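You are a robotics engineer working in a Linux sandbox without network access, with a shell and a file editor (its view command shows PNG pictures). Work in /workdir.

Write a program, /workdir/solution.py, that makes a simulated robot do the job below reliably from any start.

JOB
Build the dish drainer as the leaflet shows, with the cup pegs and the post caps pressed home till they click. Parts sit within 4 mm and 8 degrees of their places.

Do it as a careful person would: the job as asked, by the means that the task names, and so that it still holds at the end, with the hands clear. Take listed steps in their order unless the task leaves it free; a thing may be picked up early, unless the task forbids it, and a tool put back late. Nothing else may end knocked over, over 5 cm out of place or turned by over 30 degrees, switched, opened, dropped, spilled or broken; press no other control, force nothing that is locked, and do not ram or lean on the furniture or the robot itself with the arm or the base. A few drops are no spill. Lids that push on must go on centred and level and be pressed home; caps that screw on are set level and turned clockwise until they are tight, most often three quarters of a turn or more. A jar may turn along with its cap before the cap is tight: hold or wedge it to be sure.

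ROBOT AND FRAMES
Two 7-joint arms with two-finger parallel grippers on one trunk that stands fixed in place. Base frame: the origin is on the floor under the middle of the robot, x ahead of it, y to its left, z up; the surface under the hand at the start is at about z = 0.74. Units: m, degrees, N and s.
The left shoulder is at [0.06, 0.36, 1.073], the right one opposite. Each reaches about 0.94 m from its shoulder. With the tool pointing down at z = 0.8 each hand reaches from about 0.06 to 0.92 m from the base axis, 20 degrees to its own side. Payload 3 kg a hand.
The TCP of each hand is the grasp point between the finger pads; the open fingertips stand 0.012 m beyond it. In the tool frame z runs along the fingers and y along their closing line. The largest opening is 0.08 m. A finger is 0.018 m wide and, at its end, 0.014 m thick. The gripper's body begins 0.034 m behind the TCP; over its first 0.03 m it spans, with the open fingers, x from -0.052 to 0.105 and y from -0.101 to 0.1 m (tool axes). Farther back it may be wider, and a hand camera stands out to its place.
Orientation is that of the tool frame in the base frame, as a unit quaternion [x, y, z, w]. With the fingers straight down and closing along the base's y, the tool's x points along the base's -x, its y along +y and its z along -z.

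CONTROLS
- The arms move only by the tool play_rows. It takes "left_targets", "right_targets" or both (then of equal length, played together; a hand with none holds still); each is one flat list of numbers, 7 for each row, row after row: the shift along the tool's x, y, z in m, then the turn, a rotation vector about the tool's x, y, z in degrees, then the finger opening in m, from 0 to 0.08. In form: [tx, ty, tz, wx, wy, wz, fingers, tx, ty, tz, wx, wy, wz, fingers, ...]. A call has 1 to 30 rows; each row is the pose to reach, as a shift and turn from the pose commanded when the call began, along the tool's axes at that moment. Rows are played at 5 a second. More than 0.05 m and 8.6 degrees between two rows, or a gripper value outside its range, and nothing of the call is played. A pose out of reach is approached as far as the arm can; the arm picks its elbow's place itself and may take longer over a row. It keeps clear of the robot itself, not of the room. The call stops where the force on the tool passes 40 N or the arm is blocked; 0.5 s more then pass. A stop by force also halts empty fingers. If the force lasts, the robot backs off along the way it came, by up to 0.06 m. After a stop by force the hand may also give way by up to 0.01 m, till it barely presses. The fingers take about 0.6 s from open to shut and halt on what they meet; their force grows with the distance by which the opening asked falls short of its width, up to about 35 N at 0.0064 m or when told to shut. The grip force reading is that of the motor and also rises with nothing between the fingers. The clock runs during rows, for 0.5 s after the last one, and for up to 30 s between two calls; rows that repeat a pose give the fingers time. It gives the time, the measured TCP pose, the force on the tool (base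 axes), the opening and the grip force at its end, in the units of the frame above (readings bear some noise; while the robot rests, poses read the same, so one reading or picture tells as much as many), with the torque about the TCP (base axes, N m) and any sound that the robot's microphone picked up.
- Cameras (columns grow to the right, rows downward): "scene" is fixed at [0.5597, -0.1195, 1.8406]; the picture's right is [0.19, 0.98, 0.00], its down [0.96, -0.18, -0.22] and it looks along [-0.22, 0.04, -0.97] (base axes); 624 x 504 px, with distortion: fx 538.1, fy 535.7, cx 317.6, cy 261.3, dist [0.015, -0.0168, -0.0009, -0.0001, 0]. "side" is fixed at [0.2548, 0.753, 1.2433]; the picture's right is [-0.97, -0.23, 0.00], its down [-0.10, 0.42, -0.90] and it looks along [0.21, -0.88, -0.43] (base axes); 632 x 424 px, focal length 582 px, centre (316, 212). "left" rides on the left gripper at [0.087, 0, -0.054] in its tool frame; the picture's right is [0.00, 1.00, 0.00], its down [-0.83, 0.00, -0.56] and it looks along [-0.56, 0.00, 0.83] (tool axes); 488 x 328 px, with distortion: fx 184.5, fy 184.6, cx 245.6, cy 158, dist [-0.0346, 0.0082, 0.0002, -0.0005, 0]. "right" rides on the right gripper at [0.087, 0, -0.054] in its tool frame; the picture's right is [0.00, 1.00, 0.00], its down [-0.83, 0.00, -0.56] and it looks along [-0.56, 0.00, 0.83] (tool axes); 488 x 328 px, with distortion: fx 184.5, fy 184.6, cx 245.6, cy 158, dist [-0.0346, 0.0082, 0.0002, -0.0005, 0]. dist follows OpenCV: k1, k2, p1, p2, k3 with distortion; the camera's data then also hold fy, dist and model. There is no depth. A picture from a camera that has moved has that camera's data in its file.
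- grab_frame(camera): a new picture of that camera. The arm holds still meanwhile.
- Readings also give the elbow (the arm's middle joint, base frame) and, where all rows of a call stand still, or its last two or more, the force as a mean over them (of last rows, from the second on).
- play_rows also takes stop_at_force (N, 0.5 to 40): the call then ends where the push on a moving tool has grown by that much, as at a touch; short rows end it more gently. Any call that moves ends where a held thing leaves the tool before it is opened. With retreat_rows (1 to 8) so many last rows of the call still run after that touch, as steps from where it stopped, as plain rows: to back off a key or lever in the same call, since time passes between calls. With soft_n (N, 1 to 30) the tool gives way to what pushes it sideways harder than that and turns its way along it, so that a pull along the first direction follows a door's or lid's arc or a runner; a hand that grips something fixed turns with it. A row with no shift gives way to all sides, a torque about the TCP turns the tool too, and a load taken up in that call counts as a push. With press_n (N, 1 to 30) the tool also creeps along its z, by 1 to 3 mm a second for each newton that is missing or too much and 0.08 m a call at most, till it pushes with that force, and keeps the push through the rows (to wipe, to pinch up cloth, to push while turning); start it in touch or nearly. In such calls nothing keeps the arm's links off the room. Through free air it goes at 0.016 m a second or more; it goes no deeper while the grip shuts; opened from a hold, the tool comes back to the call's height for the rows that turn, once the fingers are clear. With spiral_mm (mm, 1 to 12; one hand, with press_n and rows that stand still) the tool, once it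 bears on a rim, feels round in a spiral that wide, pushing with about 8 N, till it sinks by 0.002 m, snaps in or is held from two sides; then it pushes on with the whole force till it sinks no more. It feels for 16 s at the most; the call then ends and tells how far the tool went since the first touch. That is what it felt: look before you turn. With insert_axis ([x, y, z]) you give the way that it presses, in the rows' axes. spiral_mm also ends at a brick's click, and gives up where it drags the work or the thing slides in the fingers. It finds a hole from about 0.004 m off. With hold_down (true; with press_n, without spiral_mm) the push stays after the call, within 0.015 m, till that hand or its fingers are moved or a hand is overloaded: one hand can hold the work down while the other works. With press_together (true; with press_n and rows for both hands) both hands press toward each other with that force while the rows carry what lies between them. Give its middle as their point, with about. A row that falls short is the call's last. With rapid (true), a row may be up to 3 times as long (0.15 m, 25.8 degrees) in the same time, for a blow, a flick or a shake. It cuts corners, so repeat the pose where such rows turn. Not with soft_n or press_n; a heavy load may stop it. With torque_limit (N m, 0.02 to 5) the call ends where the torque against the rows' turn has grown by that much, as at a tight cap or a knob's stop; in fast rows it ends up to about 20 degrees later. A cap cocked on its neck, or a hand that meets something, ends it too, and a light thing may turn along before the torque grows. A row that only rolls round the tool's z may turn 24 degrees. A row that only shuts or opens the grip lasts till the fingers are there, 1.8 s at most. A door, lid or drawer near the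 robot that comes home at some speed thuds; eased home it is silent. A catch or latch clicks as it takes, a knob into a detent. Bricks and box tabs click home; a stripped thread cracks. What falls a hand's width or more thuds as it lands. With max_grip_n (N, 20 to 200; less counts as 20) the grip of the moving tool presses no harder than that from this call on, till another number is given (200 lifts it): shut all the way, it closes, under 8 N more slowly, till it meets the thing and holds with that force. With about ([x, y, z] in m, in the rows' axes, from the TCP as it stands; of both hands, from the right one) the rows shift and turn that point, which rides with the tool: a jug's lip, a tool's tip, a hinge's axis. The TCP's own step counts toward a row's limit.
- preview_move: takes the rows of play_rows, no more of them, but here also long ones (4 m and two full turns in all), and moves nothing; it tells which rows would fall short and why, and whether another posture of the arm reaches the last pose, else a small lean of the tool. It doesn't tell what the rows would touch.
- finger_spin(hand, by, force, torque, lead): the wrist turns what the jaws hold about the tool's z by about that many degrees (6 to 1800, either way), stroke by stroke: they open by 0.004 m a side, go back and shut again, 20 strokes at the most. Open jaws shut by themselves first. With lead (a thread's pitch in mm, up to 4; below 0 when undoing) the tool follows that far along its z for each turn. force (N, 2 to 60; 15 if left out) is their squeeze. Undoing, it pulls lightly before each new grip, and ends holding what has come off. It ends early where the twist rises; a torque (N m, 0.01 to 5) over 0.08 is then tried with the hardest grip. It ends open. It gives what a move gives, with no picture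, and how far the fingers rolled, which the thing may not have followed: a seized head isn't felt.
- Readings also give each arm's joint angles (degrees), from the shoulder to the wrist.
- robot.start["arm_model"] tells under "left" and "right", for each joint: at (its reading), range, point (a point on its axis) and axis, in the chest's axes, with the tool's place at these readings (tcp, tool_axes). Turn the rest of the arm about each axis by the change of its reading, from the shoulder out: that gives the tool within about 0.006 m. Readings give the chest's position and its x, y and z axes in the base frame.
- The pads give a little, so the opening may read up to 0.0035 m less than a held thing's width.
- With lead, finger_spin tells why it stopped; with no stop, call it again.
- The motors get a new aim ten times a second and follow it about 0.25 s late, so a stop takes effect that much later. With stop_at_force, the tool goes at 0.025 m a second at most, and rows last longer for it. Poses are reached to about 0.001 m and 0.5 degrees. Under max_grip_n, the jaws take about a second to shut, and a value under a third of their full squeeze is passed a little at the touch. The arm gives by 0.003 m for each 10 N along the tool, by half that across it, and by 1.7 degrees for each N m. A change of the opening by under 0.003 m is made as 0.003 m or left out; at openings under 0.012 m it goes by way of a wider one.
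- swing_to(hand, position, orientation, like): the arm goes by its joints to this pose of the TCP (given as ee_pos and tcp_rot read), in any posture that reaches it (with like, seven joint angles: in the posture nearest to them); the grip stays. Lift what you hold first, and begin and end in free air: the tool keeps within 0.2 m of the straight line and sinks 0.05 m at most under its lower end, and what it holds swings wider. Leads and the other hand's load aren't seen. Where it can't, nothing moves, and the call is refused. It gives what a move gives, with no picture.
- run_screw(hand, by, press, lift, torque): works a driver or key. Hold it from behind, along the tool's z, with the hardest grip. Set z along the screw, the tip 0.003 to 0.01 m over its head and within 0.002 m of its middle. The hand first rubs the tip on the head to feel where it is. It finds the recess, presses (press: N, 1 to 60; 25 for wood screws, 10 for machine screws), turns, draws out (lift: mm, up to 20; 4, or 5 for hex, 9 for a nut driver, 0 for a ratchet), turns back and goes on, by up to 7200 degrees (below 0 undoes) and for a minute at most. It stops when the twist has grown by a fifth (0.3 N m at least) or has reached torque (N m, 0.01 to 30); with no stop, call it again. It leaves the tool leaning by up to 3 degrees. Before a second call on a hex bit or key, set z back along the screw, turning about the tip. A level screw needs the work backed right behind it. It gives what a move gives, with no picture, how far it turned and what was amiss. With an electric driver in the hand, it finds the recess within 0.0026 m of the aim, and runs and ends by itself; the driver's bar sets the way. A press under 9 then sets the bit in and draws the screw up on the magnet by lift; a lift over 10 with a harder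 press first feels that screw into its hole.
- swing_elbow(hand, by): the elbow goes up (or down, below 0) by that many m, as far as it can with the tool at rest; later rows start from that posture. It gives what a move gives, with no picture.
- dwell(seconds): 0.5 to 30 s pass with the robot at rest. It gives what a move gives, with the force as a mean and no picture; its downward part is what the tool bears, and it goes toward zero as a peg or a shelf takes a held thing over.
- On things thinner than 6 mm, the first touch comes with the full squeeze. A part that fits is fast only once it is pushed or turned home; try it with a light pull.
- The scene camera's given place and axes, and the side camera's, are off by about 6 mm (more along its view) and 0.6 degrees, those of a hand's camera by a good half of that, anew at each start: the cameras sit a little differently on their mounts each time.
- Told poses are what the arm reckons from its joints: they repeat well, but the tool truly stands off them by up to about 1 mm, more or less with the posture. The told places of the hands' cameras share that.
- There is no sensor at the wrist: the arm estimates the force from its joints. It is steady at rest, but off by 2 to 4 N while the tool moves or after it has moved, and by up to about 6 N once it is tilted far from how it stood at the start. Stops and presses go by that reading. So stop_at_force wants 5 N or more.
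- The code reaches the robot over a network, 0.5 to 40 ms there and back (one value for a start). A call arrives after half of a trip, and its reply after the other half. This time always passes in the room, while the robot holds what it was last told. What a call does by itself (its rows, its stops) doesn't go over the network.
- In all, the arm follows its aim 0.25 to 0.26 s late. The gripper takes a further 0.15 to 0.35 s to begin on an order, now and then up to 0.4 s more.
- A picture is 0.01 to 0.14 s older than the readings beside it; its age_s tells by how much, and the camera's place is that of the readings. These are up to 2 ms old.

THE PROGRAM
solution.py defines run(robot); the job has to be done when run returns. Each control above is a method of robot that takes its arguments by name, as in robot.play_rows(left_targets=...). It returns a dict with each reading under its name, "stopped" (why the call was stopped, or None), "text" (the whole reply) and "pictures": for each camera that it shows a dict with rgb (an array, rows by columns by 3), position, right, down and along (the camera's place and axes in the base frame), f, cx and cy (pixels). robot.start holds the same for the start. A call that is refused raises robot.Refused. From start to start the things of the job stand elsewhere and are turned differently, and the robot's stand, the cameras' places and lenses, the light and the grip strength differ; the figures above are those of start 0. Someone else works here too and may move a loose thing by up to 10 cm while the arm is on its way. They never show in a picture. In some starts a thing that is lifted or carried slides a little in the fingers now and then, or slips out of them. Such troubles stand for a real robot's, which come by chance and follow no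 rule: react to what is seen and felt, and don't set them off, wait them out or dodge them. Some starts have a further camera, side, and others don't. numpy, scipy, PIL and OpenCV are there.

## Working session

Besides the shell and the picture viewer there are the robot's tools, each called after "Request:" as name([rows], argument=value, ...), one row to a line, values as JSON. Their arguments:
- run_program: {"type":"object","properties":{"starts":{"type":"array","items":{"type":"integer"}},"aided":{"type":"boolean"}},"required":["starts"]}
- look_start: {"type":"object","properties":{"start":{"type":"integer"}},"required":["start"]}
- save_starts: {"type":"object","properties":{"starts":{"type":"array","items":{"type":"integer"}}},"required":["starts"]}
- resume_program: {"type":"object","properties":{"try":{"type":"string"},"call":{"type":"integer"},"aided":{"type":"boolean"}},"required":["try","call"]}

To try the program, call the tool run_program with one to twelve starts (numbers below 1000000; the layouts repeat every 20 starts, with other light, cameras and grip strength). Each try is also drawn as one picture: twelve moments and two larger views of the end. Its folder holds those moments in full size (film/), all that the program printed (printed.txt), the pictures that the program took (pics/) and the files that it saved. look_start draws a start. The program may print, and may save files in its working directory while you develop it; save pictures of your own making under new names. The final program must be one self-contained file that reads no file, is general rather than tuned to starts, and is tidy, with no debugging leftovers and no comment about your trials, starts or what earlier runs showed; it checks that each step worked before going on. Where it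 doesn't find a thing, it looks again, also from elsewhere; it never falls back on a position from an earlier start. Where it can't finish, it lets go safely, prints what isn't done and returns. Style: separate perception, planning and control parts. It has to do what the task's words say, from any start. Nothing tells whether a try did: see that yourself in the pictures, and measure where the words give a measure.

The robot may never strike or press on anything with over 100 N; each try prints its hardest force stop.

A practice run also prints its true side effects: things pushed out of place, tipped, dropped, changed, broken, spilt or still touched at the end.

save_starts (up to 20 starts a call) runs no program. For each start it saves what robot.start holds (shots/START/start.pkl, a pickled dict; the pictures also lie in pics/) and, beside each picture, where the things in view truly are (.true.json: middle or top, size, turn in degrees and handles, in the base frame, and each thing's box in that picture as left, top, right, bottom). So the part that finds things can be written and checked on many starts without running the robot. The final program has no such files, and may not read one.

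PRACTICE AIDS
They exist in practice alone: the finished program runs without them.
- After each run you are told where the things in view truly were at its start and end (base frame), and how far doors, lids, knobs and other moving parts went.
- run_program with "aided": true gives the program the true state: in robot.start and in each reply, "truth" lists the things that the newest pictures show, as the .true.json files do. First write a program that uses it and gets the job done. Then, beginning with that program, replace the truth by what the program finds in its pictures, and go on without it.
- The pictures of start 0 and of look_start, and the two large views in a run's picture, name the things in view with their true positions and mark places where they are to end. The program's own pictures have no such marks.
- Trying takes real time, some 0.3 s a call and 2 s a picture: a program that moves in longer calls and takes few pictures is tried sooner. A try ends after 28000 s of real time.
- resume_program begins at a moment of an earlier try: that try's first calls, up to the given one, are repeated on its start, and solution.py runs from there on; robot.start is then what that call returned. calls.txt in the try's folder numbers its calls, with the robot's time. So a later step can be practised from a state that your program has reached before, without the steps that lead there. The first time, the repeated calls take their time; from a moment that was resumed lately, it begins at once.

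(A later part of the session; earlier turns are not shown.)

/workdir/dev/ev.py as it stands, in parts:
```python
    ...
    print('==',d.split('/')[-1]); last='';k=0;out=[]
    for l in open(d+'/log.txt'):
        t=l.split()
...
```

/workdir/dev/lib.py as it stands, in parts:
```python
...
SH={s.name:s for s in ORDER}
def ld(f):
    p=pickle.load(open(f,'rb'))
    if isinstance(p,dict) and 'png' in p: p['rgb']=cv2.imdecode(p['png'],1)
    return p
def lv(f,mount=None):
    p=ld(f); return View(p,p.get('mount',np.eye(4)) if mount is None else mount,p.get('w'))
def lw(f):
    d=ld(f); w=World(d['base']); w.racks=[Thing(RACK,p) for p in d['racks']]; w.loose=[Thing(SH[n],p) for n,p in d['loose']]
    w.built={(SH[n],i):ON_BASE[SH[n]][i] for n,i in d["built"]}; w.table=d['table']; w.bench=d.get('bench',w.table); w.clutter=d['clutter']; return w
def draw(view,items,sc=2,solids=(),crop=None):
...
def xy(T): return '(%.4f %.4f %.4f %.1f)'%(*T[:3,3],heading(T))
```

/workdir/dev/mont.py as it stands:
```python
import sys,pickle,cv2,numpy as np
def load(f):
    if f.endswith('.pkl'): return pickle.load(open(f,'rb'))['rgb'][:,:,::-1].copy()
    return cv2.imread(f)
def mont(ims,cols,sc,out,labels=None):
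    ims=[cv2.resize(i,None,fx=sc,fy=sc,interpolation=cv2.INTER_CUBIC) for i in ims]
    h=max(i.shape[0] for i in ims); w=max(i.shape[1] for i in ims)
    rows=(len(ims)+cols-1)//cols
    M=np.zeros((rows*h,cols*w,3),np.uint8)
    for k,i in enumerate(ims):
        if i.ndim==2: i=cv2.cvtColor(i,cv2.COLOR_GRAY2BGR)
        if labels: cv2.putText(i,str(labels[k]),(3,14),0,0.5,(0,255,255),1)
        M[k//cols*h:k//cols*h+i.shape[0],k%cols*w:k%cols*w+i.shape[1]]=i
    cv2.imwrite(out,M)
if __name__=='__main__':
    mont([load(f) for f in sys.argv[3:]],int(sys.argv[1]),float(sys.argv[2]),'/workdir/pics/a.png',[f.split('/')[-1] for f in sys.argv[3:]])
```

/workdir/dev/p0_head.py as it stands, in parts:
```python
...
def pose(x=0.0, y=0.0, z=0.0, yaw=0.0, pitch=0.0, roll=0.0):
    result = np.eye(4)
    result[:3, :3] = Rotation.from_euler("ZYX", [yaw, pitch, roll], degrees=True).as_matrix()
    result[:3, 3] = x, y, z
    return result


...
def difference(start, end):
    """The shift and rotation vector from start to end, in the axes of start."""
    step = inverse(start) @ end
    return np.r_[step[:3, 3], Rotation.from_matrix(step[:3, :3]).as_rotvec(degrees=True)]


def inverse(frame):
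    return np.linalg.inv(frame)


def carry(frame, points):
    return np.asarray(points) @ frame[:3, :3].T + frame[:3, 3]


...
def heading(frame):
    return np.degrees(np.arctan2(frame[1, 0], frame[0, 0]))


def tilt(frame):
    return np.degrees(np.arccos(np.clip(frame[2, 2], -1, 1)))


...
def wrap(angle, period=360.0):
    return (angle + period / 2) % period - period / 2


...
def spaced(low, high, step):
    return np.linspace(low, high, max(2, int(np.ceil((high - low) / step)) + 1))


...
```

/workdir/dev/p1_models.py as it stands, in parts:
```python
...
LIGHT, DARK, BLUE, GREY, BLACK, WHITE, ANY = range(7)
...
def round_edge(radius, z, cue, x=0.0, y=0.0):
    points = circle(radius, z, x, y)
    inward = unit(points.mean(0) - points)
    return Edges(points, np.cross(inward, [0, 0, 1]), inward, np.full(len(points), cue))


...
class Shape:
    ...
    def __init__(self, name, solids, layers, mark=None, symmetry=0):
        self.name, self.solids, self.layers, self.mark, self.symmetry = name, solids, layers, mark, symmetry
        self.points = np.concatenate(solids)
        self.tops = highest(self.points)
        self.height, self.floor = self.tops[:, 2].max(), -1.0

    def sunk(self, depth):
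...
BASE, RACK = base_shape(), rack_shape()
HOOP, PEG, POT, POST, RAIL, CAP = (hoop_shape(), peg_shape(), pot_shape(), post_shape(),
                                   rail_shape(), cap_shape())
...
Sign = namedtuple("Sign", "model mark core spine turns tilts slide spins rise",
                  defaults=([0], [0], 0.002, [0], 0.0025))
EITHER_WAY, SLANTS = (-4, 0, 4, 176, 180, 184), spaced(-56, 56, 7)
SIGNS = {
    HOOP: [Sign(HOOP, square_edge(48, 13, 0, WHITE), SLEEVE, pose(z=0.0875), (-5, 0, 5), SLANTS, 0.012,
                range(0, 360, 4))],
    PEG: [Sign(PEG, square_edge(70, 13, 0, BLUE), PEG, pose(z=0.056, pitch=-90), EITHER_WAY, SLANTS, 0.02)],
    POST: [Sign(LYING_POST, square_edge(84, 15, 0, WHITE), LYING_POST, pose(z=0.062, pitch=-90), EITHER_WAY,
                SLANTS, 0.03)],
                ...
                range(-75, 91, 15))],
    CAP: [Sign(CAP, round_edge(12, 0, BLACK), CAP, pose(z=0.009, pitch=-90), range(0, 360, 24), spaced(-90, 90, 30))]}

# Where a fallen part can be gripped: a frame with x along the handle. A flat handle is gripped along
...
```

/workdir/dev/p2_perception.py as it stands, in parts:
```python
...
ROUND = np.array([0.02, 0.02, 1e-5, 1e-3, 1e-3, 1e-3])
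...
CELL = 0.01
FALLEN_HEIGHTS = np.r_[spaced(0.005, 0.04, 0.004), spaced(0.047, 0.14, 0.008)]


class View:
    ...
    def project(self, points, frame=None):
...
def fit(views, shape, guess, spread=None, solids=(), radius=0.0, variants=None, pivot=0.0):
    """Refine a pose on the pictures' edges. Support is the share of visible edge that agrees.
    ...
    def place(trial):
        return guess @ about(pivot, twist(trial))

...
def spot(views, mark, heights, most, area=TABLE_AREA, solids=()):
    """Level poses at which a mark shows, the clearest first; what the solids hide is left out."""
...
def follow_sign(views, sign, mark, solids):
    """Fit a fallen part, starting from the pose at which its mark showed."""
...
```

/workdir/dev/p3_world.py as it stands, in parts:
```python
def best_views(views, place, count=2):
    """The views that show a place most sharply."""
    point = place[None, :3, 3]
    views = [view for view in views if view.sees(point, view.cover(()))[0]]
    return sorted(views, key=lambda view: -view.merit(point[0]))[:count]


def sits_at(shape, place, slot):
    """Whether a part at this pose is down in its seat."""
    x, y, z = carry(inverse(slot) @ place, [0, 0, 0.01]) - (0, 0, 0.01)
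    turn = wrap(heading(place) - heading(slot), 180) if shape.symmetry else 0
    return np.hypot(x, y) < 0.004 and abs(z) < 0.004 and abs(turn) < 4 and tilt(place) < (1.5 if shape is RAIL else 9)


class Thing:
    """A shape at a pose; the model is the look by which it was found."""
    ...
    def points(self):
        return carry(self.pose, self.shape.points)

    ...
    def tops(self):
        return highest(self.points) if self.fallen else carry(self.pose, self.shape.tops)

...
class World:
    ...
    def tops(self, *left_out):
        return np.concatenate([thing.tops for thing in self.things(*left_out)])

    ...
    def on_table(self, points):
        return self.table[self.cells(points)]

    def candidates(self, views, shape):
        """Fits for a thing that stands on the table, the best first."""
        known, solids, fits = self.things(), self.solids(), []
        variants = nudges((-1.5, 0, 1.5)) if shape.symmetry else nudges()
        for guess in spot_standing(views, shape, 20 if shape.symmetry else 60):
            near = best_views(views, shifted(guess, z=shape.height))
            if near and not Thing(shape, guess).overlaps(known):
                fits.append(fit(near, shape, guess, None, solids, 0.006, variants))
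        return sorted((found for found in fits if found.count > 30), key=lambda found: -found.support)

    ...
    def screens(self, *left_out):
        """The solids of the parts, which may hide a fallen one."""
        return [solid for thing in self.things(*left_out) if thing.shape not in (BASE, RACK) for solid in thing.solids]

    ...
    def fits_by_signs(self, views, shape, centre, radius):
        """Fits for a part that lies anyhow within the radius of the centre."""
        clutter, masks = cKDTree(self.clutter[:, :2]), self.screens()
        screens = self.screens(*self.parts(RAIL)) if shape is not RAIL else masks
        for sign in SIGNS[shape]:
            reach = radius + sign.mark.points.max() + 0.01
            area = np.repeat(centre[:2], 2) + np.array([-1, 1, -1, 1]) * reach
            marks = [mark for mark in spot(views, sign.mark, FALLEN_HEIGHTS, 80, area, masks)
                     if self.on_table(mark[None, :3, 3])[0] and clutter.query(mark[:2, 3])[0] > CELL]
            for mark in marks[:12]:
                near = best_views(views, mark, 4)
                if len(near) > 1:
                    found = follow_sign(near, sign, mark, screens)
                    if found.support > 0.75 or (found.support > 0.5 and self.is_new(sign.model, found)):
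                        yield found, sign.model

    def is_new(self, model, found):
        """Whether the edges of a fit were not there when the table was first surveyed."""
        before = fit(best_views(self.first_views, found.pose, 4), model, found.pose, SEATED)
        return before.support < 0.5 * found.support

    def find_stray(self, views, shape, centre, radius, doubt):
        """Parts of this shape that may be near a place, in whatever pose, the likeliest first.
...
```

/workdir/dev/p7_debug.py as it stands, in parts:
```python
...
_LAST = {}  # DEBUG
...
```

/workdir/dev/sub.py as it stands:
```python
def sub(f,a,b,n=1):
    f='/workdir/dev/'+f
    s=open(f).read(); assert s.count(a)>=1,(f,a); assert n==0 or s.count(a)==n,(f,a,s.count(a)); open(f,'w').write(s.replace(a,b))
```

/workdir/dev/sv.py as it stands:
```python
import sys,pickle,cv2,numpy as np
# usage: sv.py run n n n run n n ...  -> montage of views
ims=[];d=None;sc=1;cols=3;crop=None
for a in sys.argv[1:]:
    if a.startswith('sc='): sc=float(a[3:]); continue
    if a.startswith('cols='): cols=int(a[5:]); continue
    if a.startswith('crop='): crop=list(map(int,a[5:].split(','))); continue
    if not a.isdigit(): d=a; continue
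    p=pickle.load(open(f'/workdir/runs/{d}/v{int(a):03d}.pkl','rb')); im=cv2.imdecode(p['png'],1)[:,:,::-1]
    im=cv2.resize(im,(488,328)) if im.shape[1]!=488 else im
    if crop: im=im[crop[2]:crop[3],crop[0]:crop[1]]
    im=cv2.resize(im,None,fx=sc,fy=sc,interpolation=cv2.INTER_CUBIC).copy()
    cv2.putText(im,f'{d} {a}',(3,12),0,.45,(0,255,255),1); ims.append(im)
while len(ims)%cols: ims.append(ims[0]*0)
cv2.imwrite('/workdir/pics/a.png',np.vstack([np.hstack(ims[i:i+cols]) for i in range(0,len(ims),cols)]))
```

View /workdir/pics/a.png

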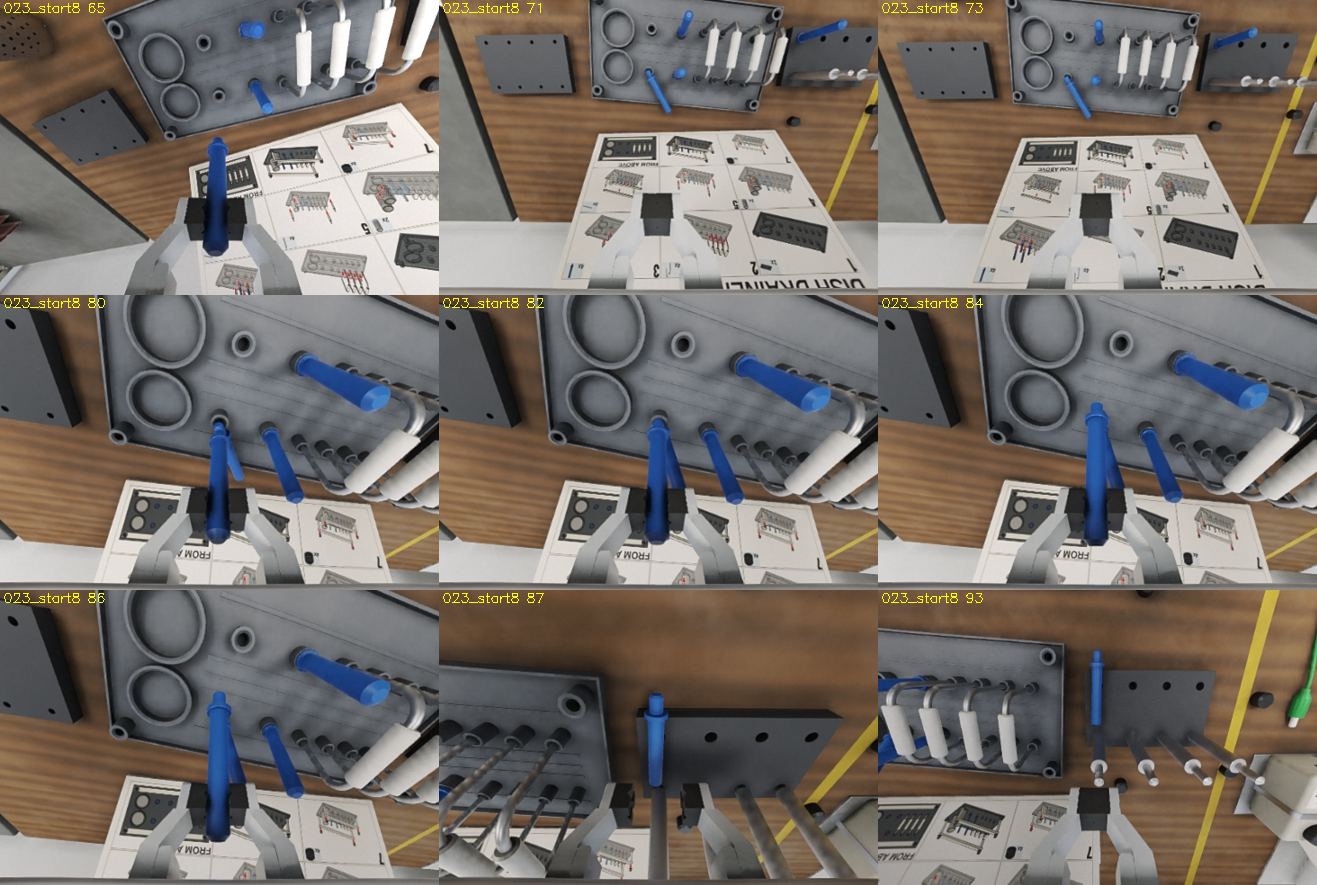

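```bash
cd /workdir; for f in runs/0{1,2}*/log.txt; do grep -H -E "SLIP" $f | sed 's#runs/##; s#/log.txt##' | cut -c1-90; done | awk '{printf "%s | ", $0; if (NR%2==0) print ""}'; echo; awk '$1>=178 && $1<=186' runs/023_start13/log.txt | cut -c1-200 | head -50
```

```text
017_start10:065 SLIP cup peg (0.5634 -0.1653 0.9688 169.2) | 017_start3:032 SLIP plate hoop (0.5551 -0.2424 0.9694 179.7) | 
022_start13:064 SLIP side rail (0.2848 -0.0877 0.7851 89.8) | 022_start13:078 SLIP side rail (0.2858 -0.0887 0.8538 89.8) | 
022_start15:018 SLIP plate hoop (0.5161 -0.2828 0.9699 -105.8) | 022_start6:063 SLIP cup peg (0.4499 -0.1291 0.9012 163.4) | 
022_start8:116 SLIP cutlery pot (0.4329 -0.2566 0.9233 -87.0) | 022_start8:145 SLIP cutlery pot (0.4264 -0.2674 1.1073 -172.2) | 
023_start13:044 SLIP plate hoop (0.5173 -0.4432 0.8588 180.0) | 023_start15:018 SLIP plate hoop (0.5144 -0.1987 1.0487 -68.9) | 
023_start15:032 SLIP plate hoop (0.4505 -0.3043 0.9500 159.7) | 023_start19:104 SLIP corner post (0.5210 0.1072 1.0047 -120.5) | 
023_start19:198 SLIP post cap (0.3468 -0.0619 0.9706 -150.6) | 023_start19:233 SLIP post cap (0.5107 -0.0064 1.0359 125.6) | 
023_start8:065 SLIP cup peg (0.6300 -0.1168 0.9548 160.0) | 
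178   route [0.38 0.13 0.33 0.09 0.33 -0.03 0.33 -0.16 0.39 -0.29] 0.97
179  base (0.4790 -0.1286 0.7409 -1.2)|0.93,116
180  base (0.4789 -0.1285 0.7409 -1.2)|0.90,213
180    ! left [heard: snap] stopped in row 18 (left hand): F (0.3941 -0.2925 0.8852 104.0) [0.1 -1.4 -0.1]
180    push 0.8725 (0.3941 -0.2925 0.8852 104.0) [0.1 -1.4 -0.1]
180  seated 0.6 1 [0.51 -0.62]
182  base (0.4790 -0.1285 0.7408 -1.2)|0.94,228
182  check (0.3936 -0.2926 0.8696 -1.0)|0.77,138 [-0.03 -0.99 -0.21 -0.73 -0.47 0.16]
182 INSTALL post cap 2 left 2.1 (0.3398 0.3931 0.7400 0.0) lean 10 [0.4 t5 o37] [0.7 t290 o37]
182    elbow left 0.057 [41 41 33 72 -22 73 -2]
183  high (0.3403 0.3934 0.7402 5.0)|0.99,69 [-0 -0]
184  low (0.3409 0.3935 0.7402 5.0)|0.88,69 (0.3406 0.3935 0.7401 5.0)|0.90,138 [-0 -0]
184    ! left [] stopped in row 9 (left hand): F (0.3408 0.3940 0.7583 -174.9) [-0.8 -1.8 3.5]
184 TROUBLE the hand did not get to its place
184    elbow left 0.045 [-18 -18 -26 135 -9 62 -38]
184 INSTALL post cap 2 left 2.0 (0.3406 0.3935 0.7401 0.0) lean 10 [0.4 t0 o37] [0.7 t290 o37]
184    elbow left 0.045 [-18 -18 -26 135 -9 62 -38]
185  high (0.3402 0.3931 0.7406 0.0)|0.97,69 [-0 0]
186  low (0.3404 0.3935 0.7406 0.0)|0.84,69 (0.3405 0.3935 0.7401 0.0)|0.94,138 [-0 0]
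186    ! left [] stopped in row 9 (left hand): F (0.3406 0.3931 0.7581 -179.9) [-0.5 -2.4 2.3]
186 TROUBLE the hand did not get to its place
186    elbow left 0.046 [-17 -18 -26 135 -9 62 -38]
186 INSTALL post cap 2 left 2.1 (0.3405 0.3935 0.7401 0.0) lean 10 [0.4 t10 o37] [0.7 t290 o37]
186    elbow left 0.046 [-17 -18 -26 135 -9 62 -38]
```

```bash
cd /workdir; awk '$1>=150 && $1<=155' runs/023_start17/log.txt | cut -c1-200 | head -20; echo; awk '$1>=228 && $1<=264' runs/023_start19/log.txt | grep -v elbow| cut -c1-160 | head -50; python3 dev/sv.py sc=0.9 cols=3 023_start19 233 234 235 236 238 239 241 244 259
```

```text
150    hold 0.0184 [-0.25 0.03 0.17 0.34 0 -0] 0.86
151    hold 0.0184 [-0.26 0 -0.06 0.2 0 -0] 1.0
151    ! left [] stopped in row 22 (left hand): F (0.4266 -0.1559 0.8709 86.7) [0.3 0.8 0.5]
151    push 0.8585 (0.4266 -0.1559 0.8709 86.7) [0.3 0.8 0.5]
151  seated 0.5 0 [-0.24 -0.31]
152    hold 0.0184 [-0.19 0 0.16 0.2 0 -0] 1.0
152  error [-0.05 0.75 0.4 0.2 0.15 0.11]
154  check (0.4275 -0.1561 0.8557 -3.2)|0.99,227 [0.29 -0.03 0.17 -0.46 -1.58 0.11]
154 TROUBLE a side rail has gone astray
154 SWING left (0.3807 0.6793 1.0836 -179.9) [-137 66 115 130 -56 91 -1]
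154    elbow left -0.002 [-46 -17 1 135 0 61 -45]
154 HUNT side rail [0.43 -0.16 0.86]
154    elbow right -0.028 [-27 -17 -16 135 -5 61 -41]

228  base (0.4967 -0.2437 0.7402 -4.9)|0.86,377
228    ! right [heard: snap] stopped in row 18 (right hand): F (0.4018 -0.4004 0.8841 -109.7) [-0.3 -1.2 -0.4]
228    push 0.8724 (0.4018 -0.4004 0.8841 -109.7) [-0.3 -1.2 -0.4]
228  seated -0.2 1 [1.25 -0.04]
230  base (0.4970 -0.2436 0.7403 -4.9)|0.80,407
230  check (0.4006 -0.4006 0.8693 -5.0)|0.70,138 [-0.05 -0.3 0.01 1.68 -0.5 -0]
230 INSTALL post cap 2 left 0.9 (0.3663 -0.0069 0.7400 0.0) lean 0 [0.2 t325 o37] [0.7 t290 o37]
231  high (0.3657 -0.0067 0.7409 -35.0)|1.00,69 [0 0]
232  low (0.3657 -0.0064 0.7409 -35.0)|0.90,69 (0.3658 -0.0066 0.7407 -35.0)|0.95,138 [0 0]
232  grip 0.0221 [0.5 -1.9 0.5]
233   route [0.37 -0.01 0.52 -0 0.59 -0.09] 1.036
233    ! left [heard: thud] stopped in row 10 (left hand): the held thing left the tool (0.5107 -0.0064 1.0359 125.6) [-0.1 -0.4 -3.6]
233 SLIP post cap (0.5107 -0.0064 1.0359 125.6)
233 TROUBLE a post cap has gone astray
233 HUNT post cap [0.51 -0.01 1.04]
238 HUNT post cap [0.42 0.08 0.74]
243    stray post cap [0.66 -0.15 0.83] 121 0.52 200 True False
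243 HUNT post cap [0.42 -0.22 0.74]
248 HUNT post cap [0.42 0.38 0.74]
253 HUNT post cap [0.42 -0.52 0.74]
258    stray post cap [0.62 -0.38 0.85] 26 0.56 121 True True
258    stray post cap [0.63 -0.37 0.75] 30 0.75 73 True True
258    stray post cap [0.6 -0.29 0.88] 59 0.54 136 True False
263    stray post cap [0.57 -0.42 0.76] 86 0.82 74 True True
263    stray post cap [0.58 -0.41 0.74] 153 0.51 168 True False
263 FOUND post cap [0.57 -0.42 0.76] 86 true [166 -21.2 -122] 0
263 INSTALL post cap 2 left 2.5 (0.6434 0.1495 0.7400 0.0) lean -10 [0.9 t70 o37] [0.7 t290 o37]
264  high (0.6439 0.1495 0.7409 70.0)|1.00,69 [-0 0]
```

View /workdir/pics/a.png

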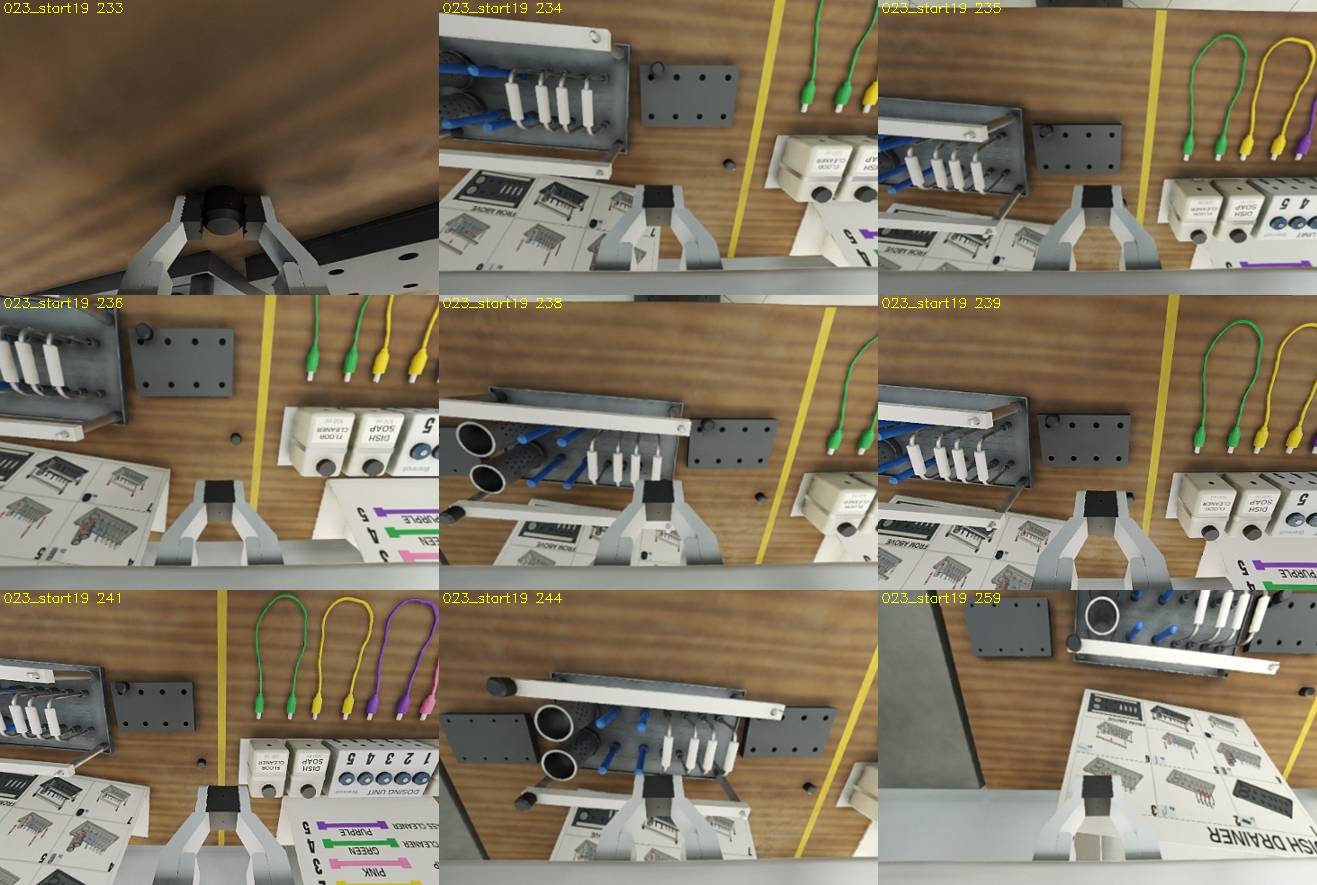

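```bash
cd /workdir; cat dev/lib.py; cat dev/t19.py; awk '$1>=184 && $1<=204' runs/023_start13/log.txt | grep -E "!|INSTALL|grip" | cut -c1-150 | head -24; python3 dev/sv.py sc=0.9 cols=3 023_start13 183 184 200
```

```text
import pickle,glob,sys,time
exec(''.join(open(f).read() for f in sorted(glob.glob('/workdir/dev/p[0-9]_*.py'))))
_OFFLINE=True
from mont import mont
np.set_printoptions(precision=4,suppress=True,linewidth=200)
SH={s.name:s for s in ORDER}
def ld(f):
    p=pickle.load(open(f,'rb'))
    if isinstance(p,dict) and 'png' in p: p['rgb']=cv2.imdecode(p['png'],1)
    return p
def lv(f,mount=None):
    p=ld(f); return View(p,p.get('mount',np.eye(4)) if mount is None else mount,p.get('w'))
def lw(f):
    d=ld(f); w=World(d['base']); w.racks=[Thing(RACK,p) for p in d['racks']]; w.loose=[Thing(SH[n],p) for n,p in d['loose']]
    w.built={(SH[n],i):ON_BASE[SH[n]][i] for n,i in d["built"]}; w.table=d['table']; w.bench=d.get('bench',w.table); w.clutter=d['clutter']; return w
def draw(view,items,sc=2,solids=(),crop=None):
    im=cv2.resize(np.clip(view.rgb,0,255).astype(np.uint8)[:,:,::-1],None,fx=sc,fy=sc,interpolation=cv2.INTER_CUBIC)
    cov=view.cover(solids)
    for sh,pl in items:
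        e,px,n=view.visible_edges(sh,pl,cov)
        if len(px)==0: continue
        off,cl=trace(view,px,n,e.cue,1.25)
        for p,o,c in zip(px,off,cl):
            q=(p+.5)*sc-.5
            cv2.circle(im,(int(round(q[0]*8)),int(round(q[1]*8))),8 if sc>2 else 4,(0,255,0) if c and abs(o)<.8 else (0,0,255),-1,cv2.LINE_AA,3)
    if crop: im=im[crop[2]*sc:crop[3]*sc,crop[0]*sc:crop[1]*sc]
    return im
def xy(T): return '(%.4f %.4f %.4f %.1f)'%(*T[:3,3],heading(T))
from lib import *
import lib, os
def hunts(d):
    for l in open(f'/workdir/runs/{d}/log.txt'):
        t=l.split()
        if t[1]=='HUNT': yield int(t[0]),SH[t[2]+' '+t[3]],np.array([float(x) for x in l.split('[')[1].strip(']\n').split()])
d=sys.argv[1]
old=[lv(f'/workdir/runs/{d}/v{i:03d}.pkl',ld(f'/workdir/runs/{d}/v{8 if i<9 else 15:03d}.pkl')['mount']) for i in range(2,16)]
w0=lw(f'/workdir/runs/{d}/world.pkl')
table,heights=map_table(old,w0.base)
grid=table_grid(CELL,TABLE)
foreign=(heights>0)&(cKDTree(w0.tops()[:,:2]).query(grid[...,:2])[0]>0.025)
cv2.imwrite(f'/workdir/pics/f_{d}.png',cv2.resize((np.dstack([foreign*255,table*90,(heights>0)*160])).astype(np.uint8)[::-1,::-1],None,fx=4,fy=4,interpolation=cv2.INTER_NEAREST))
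seen=[]
for n,sh,c in hunts(d):
    if any(sh is s and np.linalg.norm(c-o)<.1 for s,o in seen): continue
    seen.append((sh,c))
    try: views=[lv(f'/workdir/runs/{d}/v{i:03d}.pkl') for i in range(n+1,n+6)]
    except FileNotFoundError: break
    w=lw(f'/workdir/runs/{d}/d{n:03d}.pkl')
    truth=[t for i in range(n+1,n+6) for t in ld(f'/workdir/runs/{d}/v{i:03d}.pkl')['truth'] if t['name']==sh.name]
    print(d,n,sh.name,c)
    for f,model in sorted(w.fits_by_signs(views,sh,c,.24),key=lambda e:-e[0].support):
        if f.support<.5: break
        p=Thing(sh,f.pose)
        o=fit(best_views(old,pose(*p.middle),4),model,f.pose,np.array([.001]*3+[1]*3))
        print('    ',np.round(p.middle,3),'tilt %.0f  %.2f,%d old %.2f,%d foreign %.2f low %.0f true %.0f'%(tilt(f.pose),f.support,f.count,o.support,o.count,foreign[w.cells(p.points)].mean(),(p.points[:,2].min()-TABLE)*1e3,min([np.linalg.norm(p.middle-t['centre'])*1e3 for t in truth],default=999)),flush=True)
184    ! left [] stopped in row 9 (left hand): F (0.3408 0.3940 0.7583 -174.9) [-0.8 -1.8 3.5]
184 INSTALL post cap 2 left 2.0 (0.3406 0.3935 0.7401 0.0) lean 10 [0.4 t0 o37] [0.7 t290 o37]
186    ! left [] stopped in row 9 (left hand): F (0.3406 0.3931 0.7581 -179.9) [-0.5 -2.4 2.3]
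186 INSTALL post cap 2 left 2.1 (0.3405 0.3935 0.7401 0.0) lean 10 [0.4 t10 o37] [0.7 t290 o37]
188    ! left [] stopped in row 9 (left hand): F (0.3407 0.3937 0.7578 -169.7) [-0.4 -1.8 2.2]
188 INSTALL post cap 2 left 2.1 (0.3404 0.3936 0.7408 0.0) lean 10 [0.4 t355 o37] [0.7 t290 o37]
190    ! left [] stopped in row 9 (left hand): F (0.3407 0.3932 0.7585 175.3) [-0.7 -1.4 1.7]
190 INSTALL post cap 2 left 2.1 (0.3405 0.3935 0.7399 0.0) lean 10 [0.5 t15 o37] [0.7 t290 o37]
192    ! left [] stopped in row 9 (left hand): F (0.3402 0.3937 0.7584 -164.6) [0.1 -0.5 2]
192 INSTALL post cap 2 left 2.2 (0.3404 0.3935 0.7406 0.0) lean 10 [0.5 t350 o37] [0.7 t290 o37]
194    ! left [] stopped in row 9 (left hand): F (0.3400 0.3934 0.7584 170.3) [0.1 -0.8 1.9]
194 INSTALL post cap 2 left 2.2 (0.3404 0.3935 0.7411 0.0) lean 10 [0.6 t20 o37] [0.7 t290 o37]
196    ! left [] stopped in row 9 (left hand): F (0.3405 0.3934 0.7580 -159.9) [-0.6 -1.5 2.7]
196 INSTALL post cap 2 left 2.3 (0.3404 0.3936 0.7404 0.0) lean 10 [0.6 t345 o37] [0.7 t290 o37]
198    ! left [] stopped in row 9 (left hand): F (0.3403 0.3931 0.7580 165.3) [-1.1 -1.7 0.9]
198 INSTALL post cap 2 left 2.3 (0.3405 0.3934 0.7402 0.0) lean 10 [0.7 t25 o37] [0.7 t290 o37]
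200  grip 0.0219 [-0.7 1.2 3.4]
203    ! left [heard: snap] stopped in row 19 (left hand): F (0.5661 0.0327 0.8877 108.8) [0 -0.1 0.3]
```

View /workdir/pics/a.png

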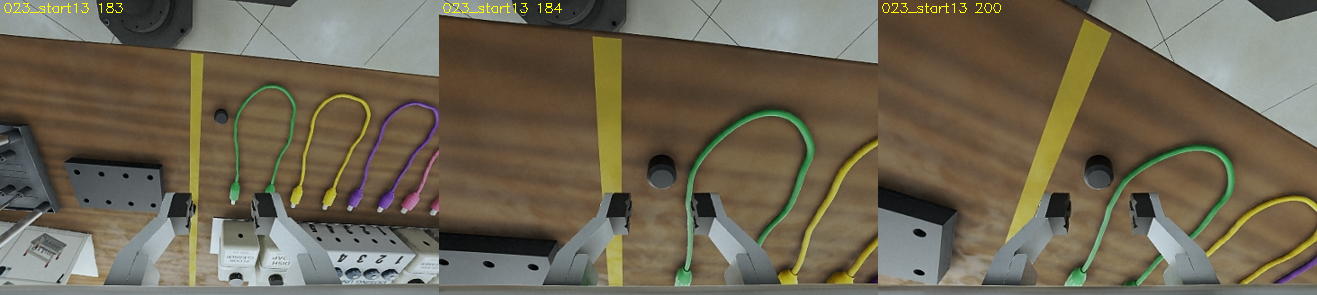

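```bash
cd /workdir/dev; cat > t26.py <<'E'
from lib import *
import lib
d='023_start19'; n=233
views=[lv(f'/workdir/runs/{d}/v{i:03d}.pkl') for i in range(n+1,n+6)]
w=lw(f'/workdir/runs/{d}/d{n:03d}.pkl')
old=[lv(f'/workdir/runs/{d}/v{i:03d}.pkl',ld(f'/workdir/runs/{d}/v{8 if i<9 else 15:03d}.pkl')['mount']) for i in range(2,16)]
w.first_views=old
print([xy(r.pose) for r in w.racks])
sign=SIGNS[CAP][0]; c=np.array([.51,-.01]); reach=.26
area=np.repeat(c,2)+np.array([-1,1,-1,1])*reach
lib._LAST['v']=1
t=time.time(); marks=spot(views,sign.mark,FALLEN_HEIGHTS,80,area,w.screens()); print(time.time()-t)
cl=cKDTree(w.clutter[:,:2])
for k,m in enumerate(marks):
    ok=w.on_table(m[None,:3,3])[0] and cl.query(m[:2,3])[0]>CELL
    if ok:
        f=follow_sign(best_views(views,m,4),sign,m,w.screens()) if len(best_views(views,m,4))>1 else None
        print(k,xy(m),f and (np.round(Thing(CAP,f.pose).middle,3),round(tilt(f.pose)),round(f.support,2),f.count,w.is_new(CAP,f)))
    if k>40: break
E
python3 t26.py; cd ..; python3 dev/sv.py sc=3 cols=3 crop=170,320,20,130 023_start19 234 235 236
```

```text
['(0.5152 -0.5703 0.7400 -179.9)', '(0.5020 0.0501 0.7400 0.2)']
[0.61 0.52 0.51 0.49 0.49 0.49 0.46 0.45 0.45 0.45 0.43 0.43 0.43 0.42 0.42 0.41 0.39 0.39 0.38 0.38 0.38 0.38 0.38 0.37 0.37 0.37 0.37 0.37 0.36 0.36 0.35 0.35 0.35 0.34 0.34 0.34 0.34 0.34 0.34
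 0.33 0.33 0.33 0.33 0.33 0.32 0.32 0.32 0.32 0.32 0.32 0.32 0.32 0.32 0.32 0.31 0.31 0.31 0.31 0.31 0.31 0.31 0.31 0.31 0.31 0.31 0.31 0.31 0.31 0.31 0.31 0.3  0.3  0.3  0.3  0.3  0.3  0.3  0.3
 0.29 0.29]
2.069450855255127
3 (0.5020 0.2300 0.8490 0.0) (array([0.503, 0.232, 0.843]), 58, np.float64(0.53), 276, np.False_)
5 (0.4400 0.2040 0.8800 0.0) (array([0.445, 0.21 , 0.874]), 120, np.float64(0.36), 136, np.False_)
6 (0.6540 -0.1920 0.8413 0.0) (array([ 0.657, -0.194,  0.836]), 121, np.float64(0.39), 255, np.False_)
7 (0.6680 -0.1980 0.8180 0.0) (array([ 0.667, -0.198,  0.819]), 116, np.float64(0.42), 245, np.False_)
8 (0.4280 -0.0720 0.7528 0.0) (array([ 0.428, -0.07 ,  0.751]), 66, np.float64(0.63), 195, np.False_)
9 (0.6340 -0.1940 0.8800 0.0) (array([ 0.638, -0.196,  0.875]), 120, np.float64(0.34), 279, np.True_)
10 (0.6620 -0.1760 0.8413 0.0) (array([ 0.662, -0.181,  0.839]), 58, np.float64(0.31), 372, np.False_)
12 (0.6620 -0.2100 0.8180 0.0) (array([ 0.663, -0.209,  0.821]), 116, np.float64(0.44), 275, np.False_)
13 (0.7000 -0.0860 0.8645 0.0) None
17 (0.6480 -0.2480 0.8800 0.0) (array([ 0.646, -0.245,  0.885]), 46, np.float64(0.45), 168, np.False_)
19 (0.6200 0.1560 0.8413 0.0) (array([0.62 , 0.156, 0.841]), 98, np.float64(0.28), 410, np.False_)
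23 (0.5500 0.2160 0.8800 0.0) (array([0.545, 0.215, 0.879]), 166, np.float64(0.24), 379, np.False_)
24 (0.6060 0.1800 0.8800 0.0) (array([0.608, 0.181, 0.877]), 120, np.float64(0.32), 238, np.True_)
27 (0.6520 -0.1740 0.8568 0.0) (array([ 0.654, -0.176,  0.857]), 131, np.float64(0.41), 285, np.True_)
28 (0.4260 0.1120 0.8568 0.0) (array([0.428, 0.114, 0.859]), 79, np.float64(0.31), 271, np.False_)
29 (0.6220 -0.2320 0.8800 0.0) (array([ 0.623, -0.232,  0.883]), 82, np.float64(0.4), 325, np.False_)
30 (0.7400 0.1200 0.8413 0.0) (array([0.742, 0.117, 0.847]), 119, np.float64(0.47), 113, np.True_)
31 (0.5980 0.1360 0.8722 0.0) (array([0.595, 0.137, 0.872]), 151, np.float64(0.23), 408, np.False_)
32 (0.5900 0.1800 0.8800 0.0) (array([0.588, 0.181, 0.881]), 147, np.float64(0.2), 306, np.False_)
33 (0.7320 0.0480 0.8800 0.0) None
34 (0.5500 0.2320 0.8800 0.0) (array([0.55 , 0.228, 0.888]), 174, np.float64(0.25), 307, np.False_)
35 (0.5700 0.1800 0.8800 0.0) (array([0.576, 0.18 , 0.886]), 171, np.float64(0.18), 354, np.False_)
36 (0.4620 0.2320 0.8335 0.0) (array([0.46 , 0.233, 0.835]), 61, np.float64(0.3), 293, np.False_)
37 (0.5420 0.1200 0.8490 0.0) (array([0.539, 0.121, 0.844]), 131, np.float64(0.22), 404, np.False_)
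38 (0.4520 -0.0080 0.7606 0.0) (array([ 0.452, -0.007,  0.765]), 56, np.float64(0.57), 281, np.True_)
39 (0.4620 0.2180 0.7450 0.0) (array([0.462, 0.219, 0.745]), 73, np.float64(0.41), 278, np.False_)
40 (0.4260 -0.0440 0.8800 0.0) (array([ 0.427, -0.045,  0.875]), 129, np.float64(0.28), 305, np.False_)
41 (0.6240 0.1840 0.8645 0.0) (array([0.625, 0.187, 0.858]), 63, np.float64(0.26), 252, np.False_)
```

View /workdir/pics/a.png

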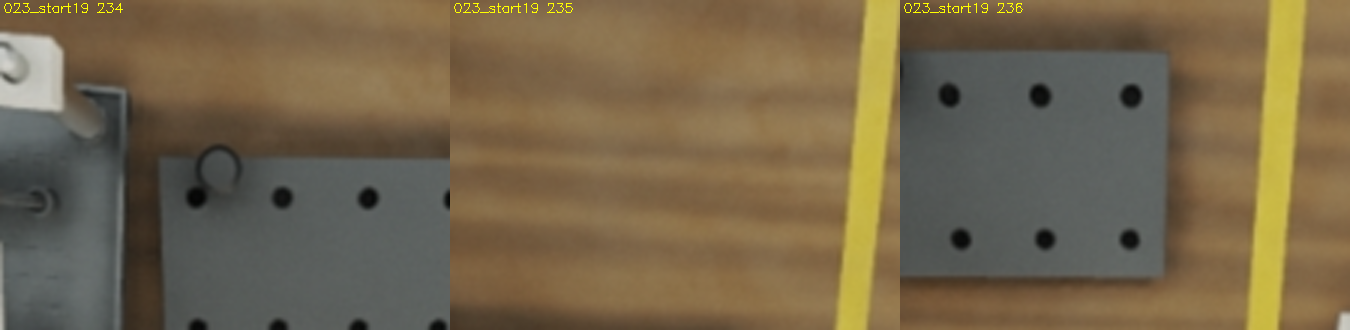

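```bash
cd /workdir/dev; mkdir -p old5; cp p*.py old5/; cat sub.py; python3 - <<'E'
from sub import sub
# rail seat: compare its ends, not its roll
sub('p3_world.py','''    x, y, z = carry(inverse(slot) @ place, [0, 0, 0.01]) - (0, 0, 0.01)
    turn = wrap(heading(place) - heading(slot), 180) if shape.symmetry else 0
    return np.hypot(x, y) < 0.004 and abs(z) < 0.004 and abs(turn) < 4 and tilt(place) < (1.5 if shape is RAIL else 9)
''','''    x, y, z = carry(inverse(slot) @ place, [0, 0, 0.01]) - (0, 0, 0.01)
    turn = wrap(heading(place) - heading(slot), 180) if shape.symmetry else 0
    level = shape is not RAIL or abs(place[2, 1]) * 0.165 < 0.004
    return np.hypot(x, y) < 0.004 and abs(z) < 0.004 and abs(turn) < 4 and tilt(place) < 9 and level
''')
sub('p2_perception.py','''FALLEN_HEIGHTS = np.r_[spaced(0.005, 0.04, 0.004), spaced(0.047, 0.14, 0.008)]
''','''LYING_HEIGHTS, PERCHED_HEIGHTS = spaced(0.005, 0.04, 0.004), spaced(0.047, 0.14, 0.008)
''')
sub('p3_world.py','''        for sign in SIGNS[shape]:
            reach = radius + sign.mark.points.max() + 0.01
            area = np.repeat(centre[:2], 2) + np.array([-1, 1, -1, 1]) * reach
            marks = [mark for mark in spot(views, sign.mark, FALLEN_HEIGHTS, 80, area, masks)
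                     if self.on_table(mark[None, :3, 3])[0] and clutter.query(mark[:2, 3])[0] > CELL]
            for mark in marks[:12]:
                near = best_views(views, mark, 4)
                if len(near) > 1:
                    found = follow_sign(near, sign, mark, screens)
                    if found.support > 0.75 or (found.support > 0.5 and self.is_new(sign.model, found)):
                        yield found, sign.model
''','''        for sign, (heights, most) in itertools.product(SIGNS[shape], ((LYING_HEIGHTS, 9), (PERCHED_HEIGHTS, 6))):
            reach = radius + sign.mark.points.max() + 0.01
            area = np.repeat(centre[:2], 2) + np.array([-1, 1, -1, 1]) * reach
            marks = [mark for mark in spot(views, sign.mark, heights, 80, area, masks)
                     if self.on_table(mark[None, :3, 3])[0] and clutter.query(mark[:2, 3])[0] > CELL]
            for mark in marks[:most]:
                near = best_views(views, mark, 4)
                if len(near) > 1:
                    found = follow_sign(near, sign, mark, screens)
                    sure = found.support > 0.75 and not self.on_base(mark)
                    if sure or (found.support > 0.5 and self.is_new(sign.model, found)):
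                        yield found, sign.model
''')
sub('p3_world.py','''    def candidates(self, views, shape):''','''    def on_base(self, place):
        return (np.abs(difference(self.base, place)[:2]) < BASE.box[0, 1, :2]).all()

    def candidates(self, views, shape):''')
sub('p1_models.py','''        self.height, self.floor = self.tops[:, 2].max(), -1.0
''','''        self.box = np.array([[self.points.min(0), self.points.max(0)]])
        self.height, self.floor = self.tops[:, 2].max(), -1.0
''')
E
cat > t26.py <<'E'
from lib import *
import lib
d=sys.argv[1]; sh=SH[sys.argv[2]]
old=[lv(f'/workdir/runs/{d}/v{i:03d}.pkl',ld(f'/workdir/runs/{d}/v{8 if i<9 else 15:03d}.pkl')['mount']) for i in range(2,16)]
for a in sys.argv[3:]:
    n,x,y,r=map(float,a.split(',')); n=int(n)
    views=[lv(f'/workdir/runs/{d}/v{i:03d}.pkl') for i in range(n+1,n+6)]
    w=lw(sorted(f for f in glob.glob(f'/workdir/runs/{d}/d[0-9]*.pkl') if int(f[-7:-4])<=n)[-1]); w.first_views=old
    t=time.time(); s=w.find_stray(views,sh,np.array([x,y,0]),r,.02); print(n,[(np.round(p.middle,3),round(tilt(p.pose))) for p in s],round(time.time()-t))
E
python3 t26.py 023_start19 'post cap' 233,.51,-.01,.24 238,.42,.08,.24 253,.42,-.52,.24 258,.57,-.42,.05 198,.35,-.06,.24
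```

```text
def sub(f,a,b,n=1):
    f='/workdir/dev/'+f
    s=open(f).read(); assert s.count(a)>=1,(f,a); assert n==0 or s.count(a)==n,(f,a,s.count(a)); open(f,'w').write(s.replace(a,b))
000    stray post cap [0.45 -0.01 0.77] 56 0.57 281 True True
233 [(array([ 0.452, -0.007,  0.765]), 56)] 12
000    stray post cap [0.66 -0.15 0.83] 122 0.52 201 True False
000    stray post cap [0.65 0.01 0.86] 150 0.5 153 True False
238 [] 11
000    stray post cap [0.63 -0.37 0.75] 30 0.75 73 True True
000    stray post cap [0.63 -0.38 0.76] 34 0.68 77 True True
000    stray post cap [0.61 -0.36 0.87] 36 0.51 138 True False
253 [(array([ 0.632, -0.367,  0.753]), 30), (array([ 0.626, -0.377,  0.764]), 34)] 12
000    stray post cap [0.55 -0.43 0.79] 151 0.59 128 True True
000    stray post cap [0.57 -0.42 0.75] 84 0.79 71 True True
000    stray post cap [0.54 -0.48 0.74] 141 0.53 390 True False
258 [(array([ 0.551, -0.428,  0.792]), 151), (array([ 0.567, -0.422,  0.753]), 84)] 13
000    stray post cap [0.32 -0.01 0.75] 178 0.76 404 True True
198 [(array([ 0.32 , -0.005,  0.749]), 178)] 10
```

```bash
cd /workdir/dev; cat > t27.py <<'E'
from lib import *
d='023_start19'; n=233
views=[lv(f'/workdir/runs/{d}/v{i:03d}.pkl') for i in range(n+1,n+6)]
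w=lw(f'/workdir/runs/{d}/d{n:03d}.pkl')
rows=[]
for g in (pose(.452,-.007,.758),pose(.452,-.007,.776,roll=180)):
    f=fit(views,CAP,g,ROUND+(0,0,.002,1,1,0),w.screens(),.008); print(xy(f.pose),tilt(f.pose),f.support,f.count)
    ims=[]
    for v in views:
        c=v.project(carry(f.pose,[[0,0,.009]]))[0].astype(int)
        if len(rows)==0: ims.append(cv2.resize(np.clip(v.rgb[c[1]-20:c[1]+20,c[0]-20:c[0]+20,::-1]*1.5,0,255).astype(np.uint8),None,fx=6,fy=6,interpolation=cv2.INTER_CUBIC))
    if ims: rows.append(np.hstack(ims))
    ims=[]
    for v in views:
        c=v.project(carry(f.pose,[[0,0,.009]]))[0].astype(int)
        ims.append(draw(v,[(CAP,f.pose)],6,crop=(c[0]-20,c[0]+20,c[1]-20,c[1]+20)))
    rows.append(np.hstack(ims))
cv2.imwrite('/workdir/pics/a.png',np.vstack(rows))
E
python3 t27.py
```

```text
(0.4528 -0.0073 0.7585 0.0) 0.13094559067251613 0.672463768115942 345
(0.4528 -0.0073 0.7741 0.0) 179.79223428619218 0.4594059405940594 505
```

View /workdir/pics/a.png

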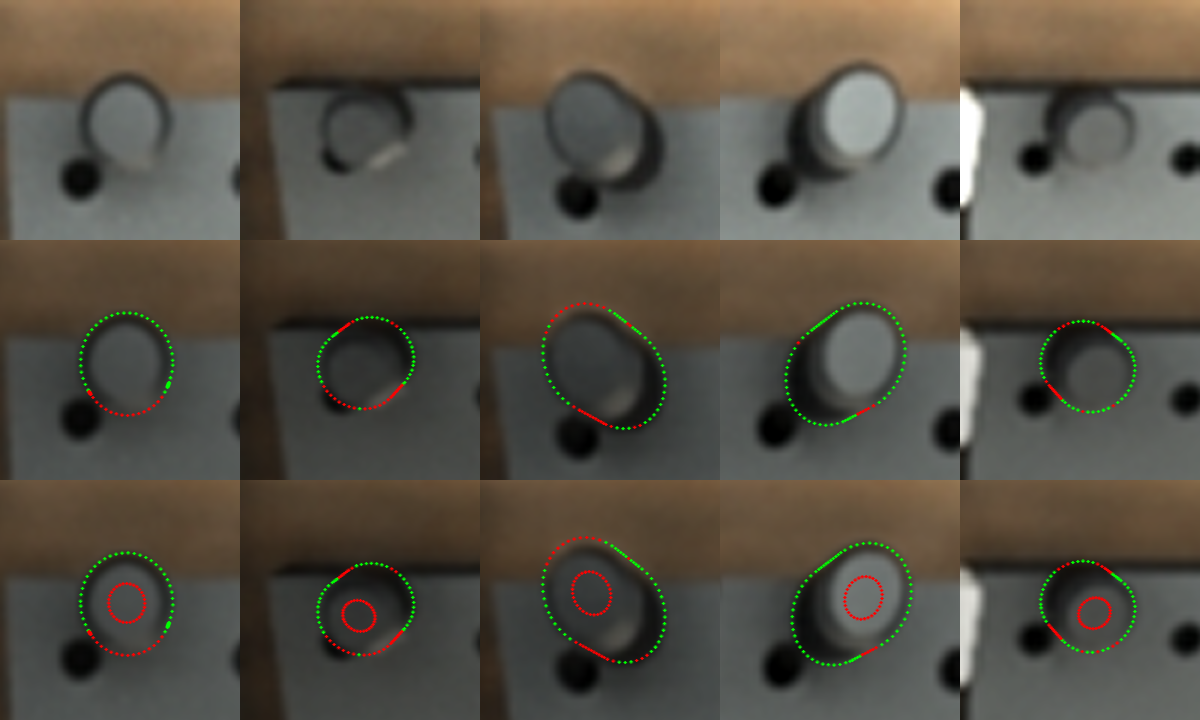

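```bash
cd /workdir/dev; python3 - <<'E'
from sub import sub
sub('p1_models.py','''    CAP: [Sign(CAP, round_edge(12, 0, BLACK), CAP, pose(z=0.009, pitch=-90), range(0, 360, 24), spaced(-90, 90, 30))]}
''','''    CAP: [Sign(CAP, round_edge(12, 0, BLACK), CAP, pose(z=0.009, pitch=pitch), turns, tilts, 0.004, [0], 0.007)
          for pitch, turns, tilts in ((0, [0], [0]), (180, [0], [0]), (-90, range(0, 360, 20), SLANTS[2::4]))]}
''')
sub('p1_models.py','SLANTS[2::4]','(-30, 0, 30)')
sub('p3_world.py','''                    sure = found.support > 0.75 and not self.on_base(mark)
                    if sure or (found.support > 0.5 and self.is_new(sign.model, found)):
''','''                    sure = found.support > 0.75 and not self.on_base(mark)
                    if found.count > 130 and (sure or (found.support > 0.5 and self.is_new(sign.model, found))):
''')
E
python3 t26.py 023_start19 'post cap' 233,.51,-.01,.24 238,.42,.08,.24 253,.42,-.52,.24 258,.57,-.42,.05 198,.35,-.06,.24 203,.32,0,.05 213,.31,.05,.24
```

```text
000    stray post cap [0.45 -0.01 0.77] 2 0.69 276 True True
233 [(array([ 0.452, -0.007,  0.768]), 2)] 24
000    stray post cap [0.45 -0.01 0.77] 1 0.68 276 True True
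000    stray post cap [0.45 -0.01 0.77] 67 0.61 280 False True
000    stray post cap [0.66 -0.15 0.84] 177 0.54 346 True False
238 [(array([ 0.455, -0.007,  0.768]), 1)] 21
000    stray post cap [0.6 -0.29 0.88] 116 0.56 136 True True
253 [(array([ 0.598, -0.292,  0.88 ]), 116)] 13
258 [] 11
000    stray post cap [0.32 -0.01 0.75] 57 0.83 281 True True
000    stray post cap [0.32 -0.01 0.75] 3 0.8 276 False True
000    stray post cap [0.32 -0.01 0.75] 178 0.76 404 False True
198 [(array([ 0.32 , -0.006,  0.751]), 57)] 14
000    stray post cap [0.32 -0.01 0.75] 1 0.89 276 True True
000    stray post cap [0.32 -0 0.75] 177 0.72 404 False True
000    stray post cap [0.32 -0.01 0.75] 59 0.6 278 False True
203 [(array([ 0.32 , -0.005,  0.752]), 1)] 12
000    stray post cap [0.29 0.05 0.75] 0 0.99 276 True True
000    stray post cap [0.29 0.05 0.75] 179 0.73 383 False True
000    stray post cap [0.29 0.05 0.75] 65 0.61 277 False True
213 [(array([0.288, 0.052, 0.75 ]), 0)] 13
```

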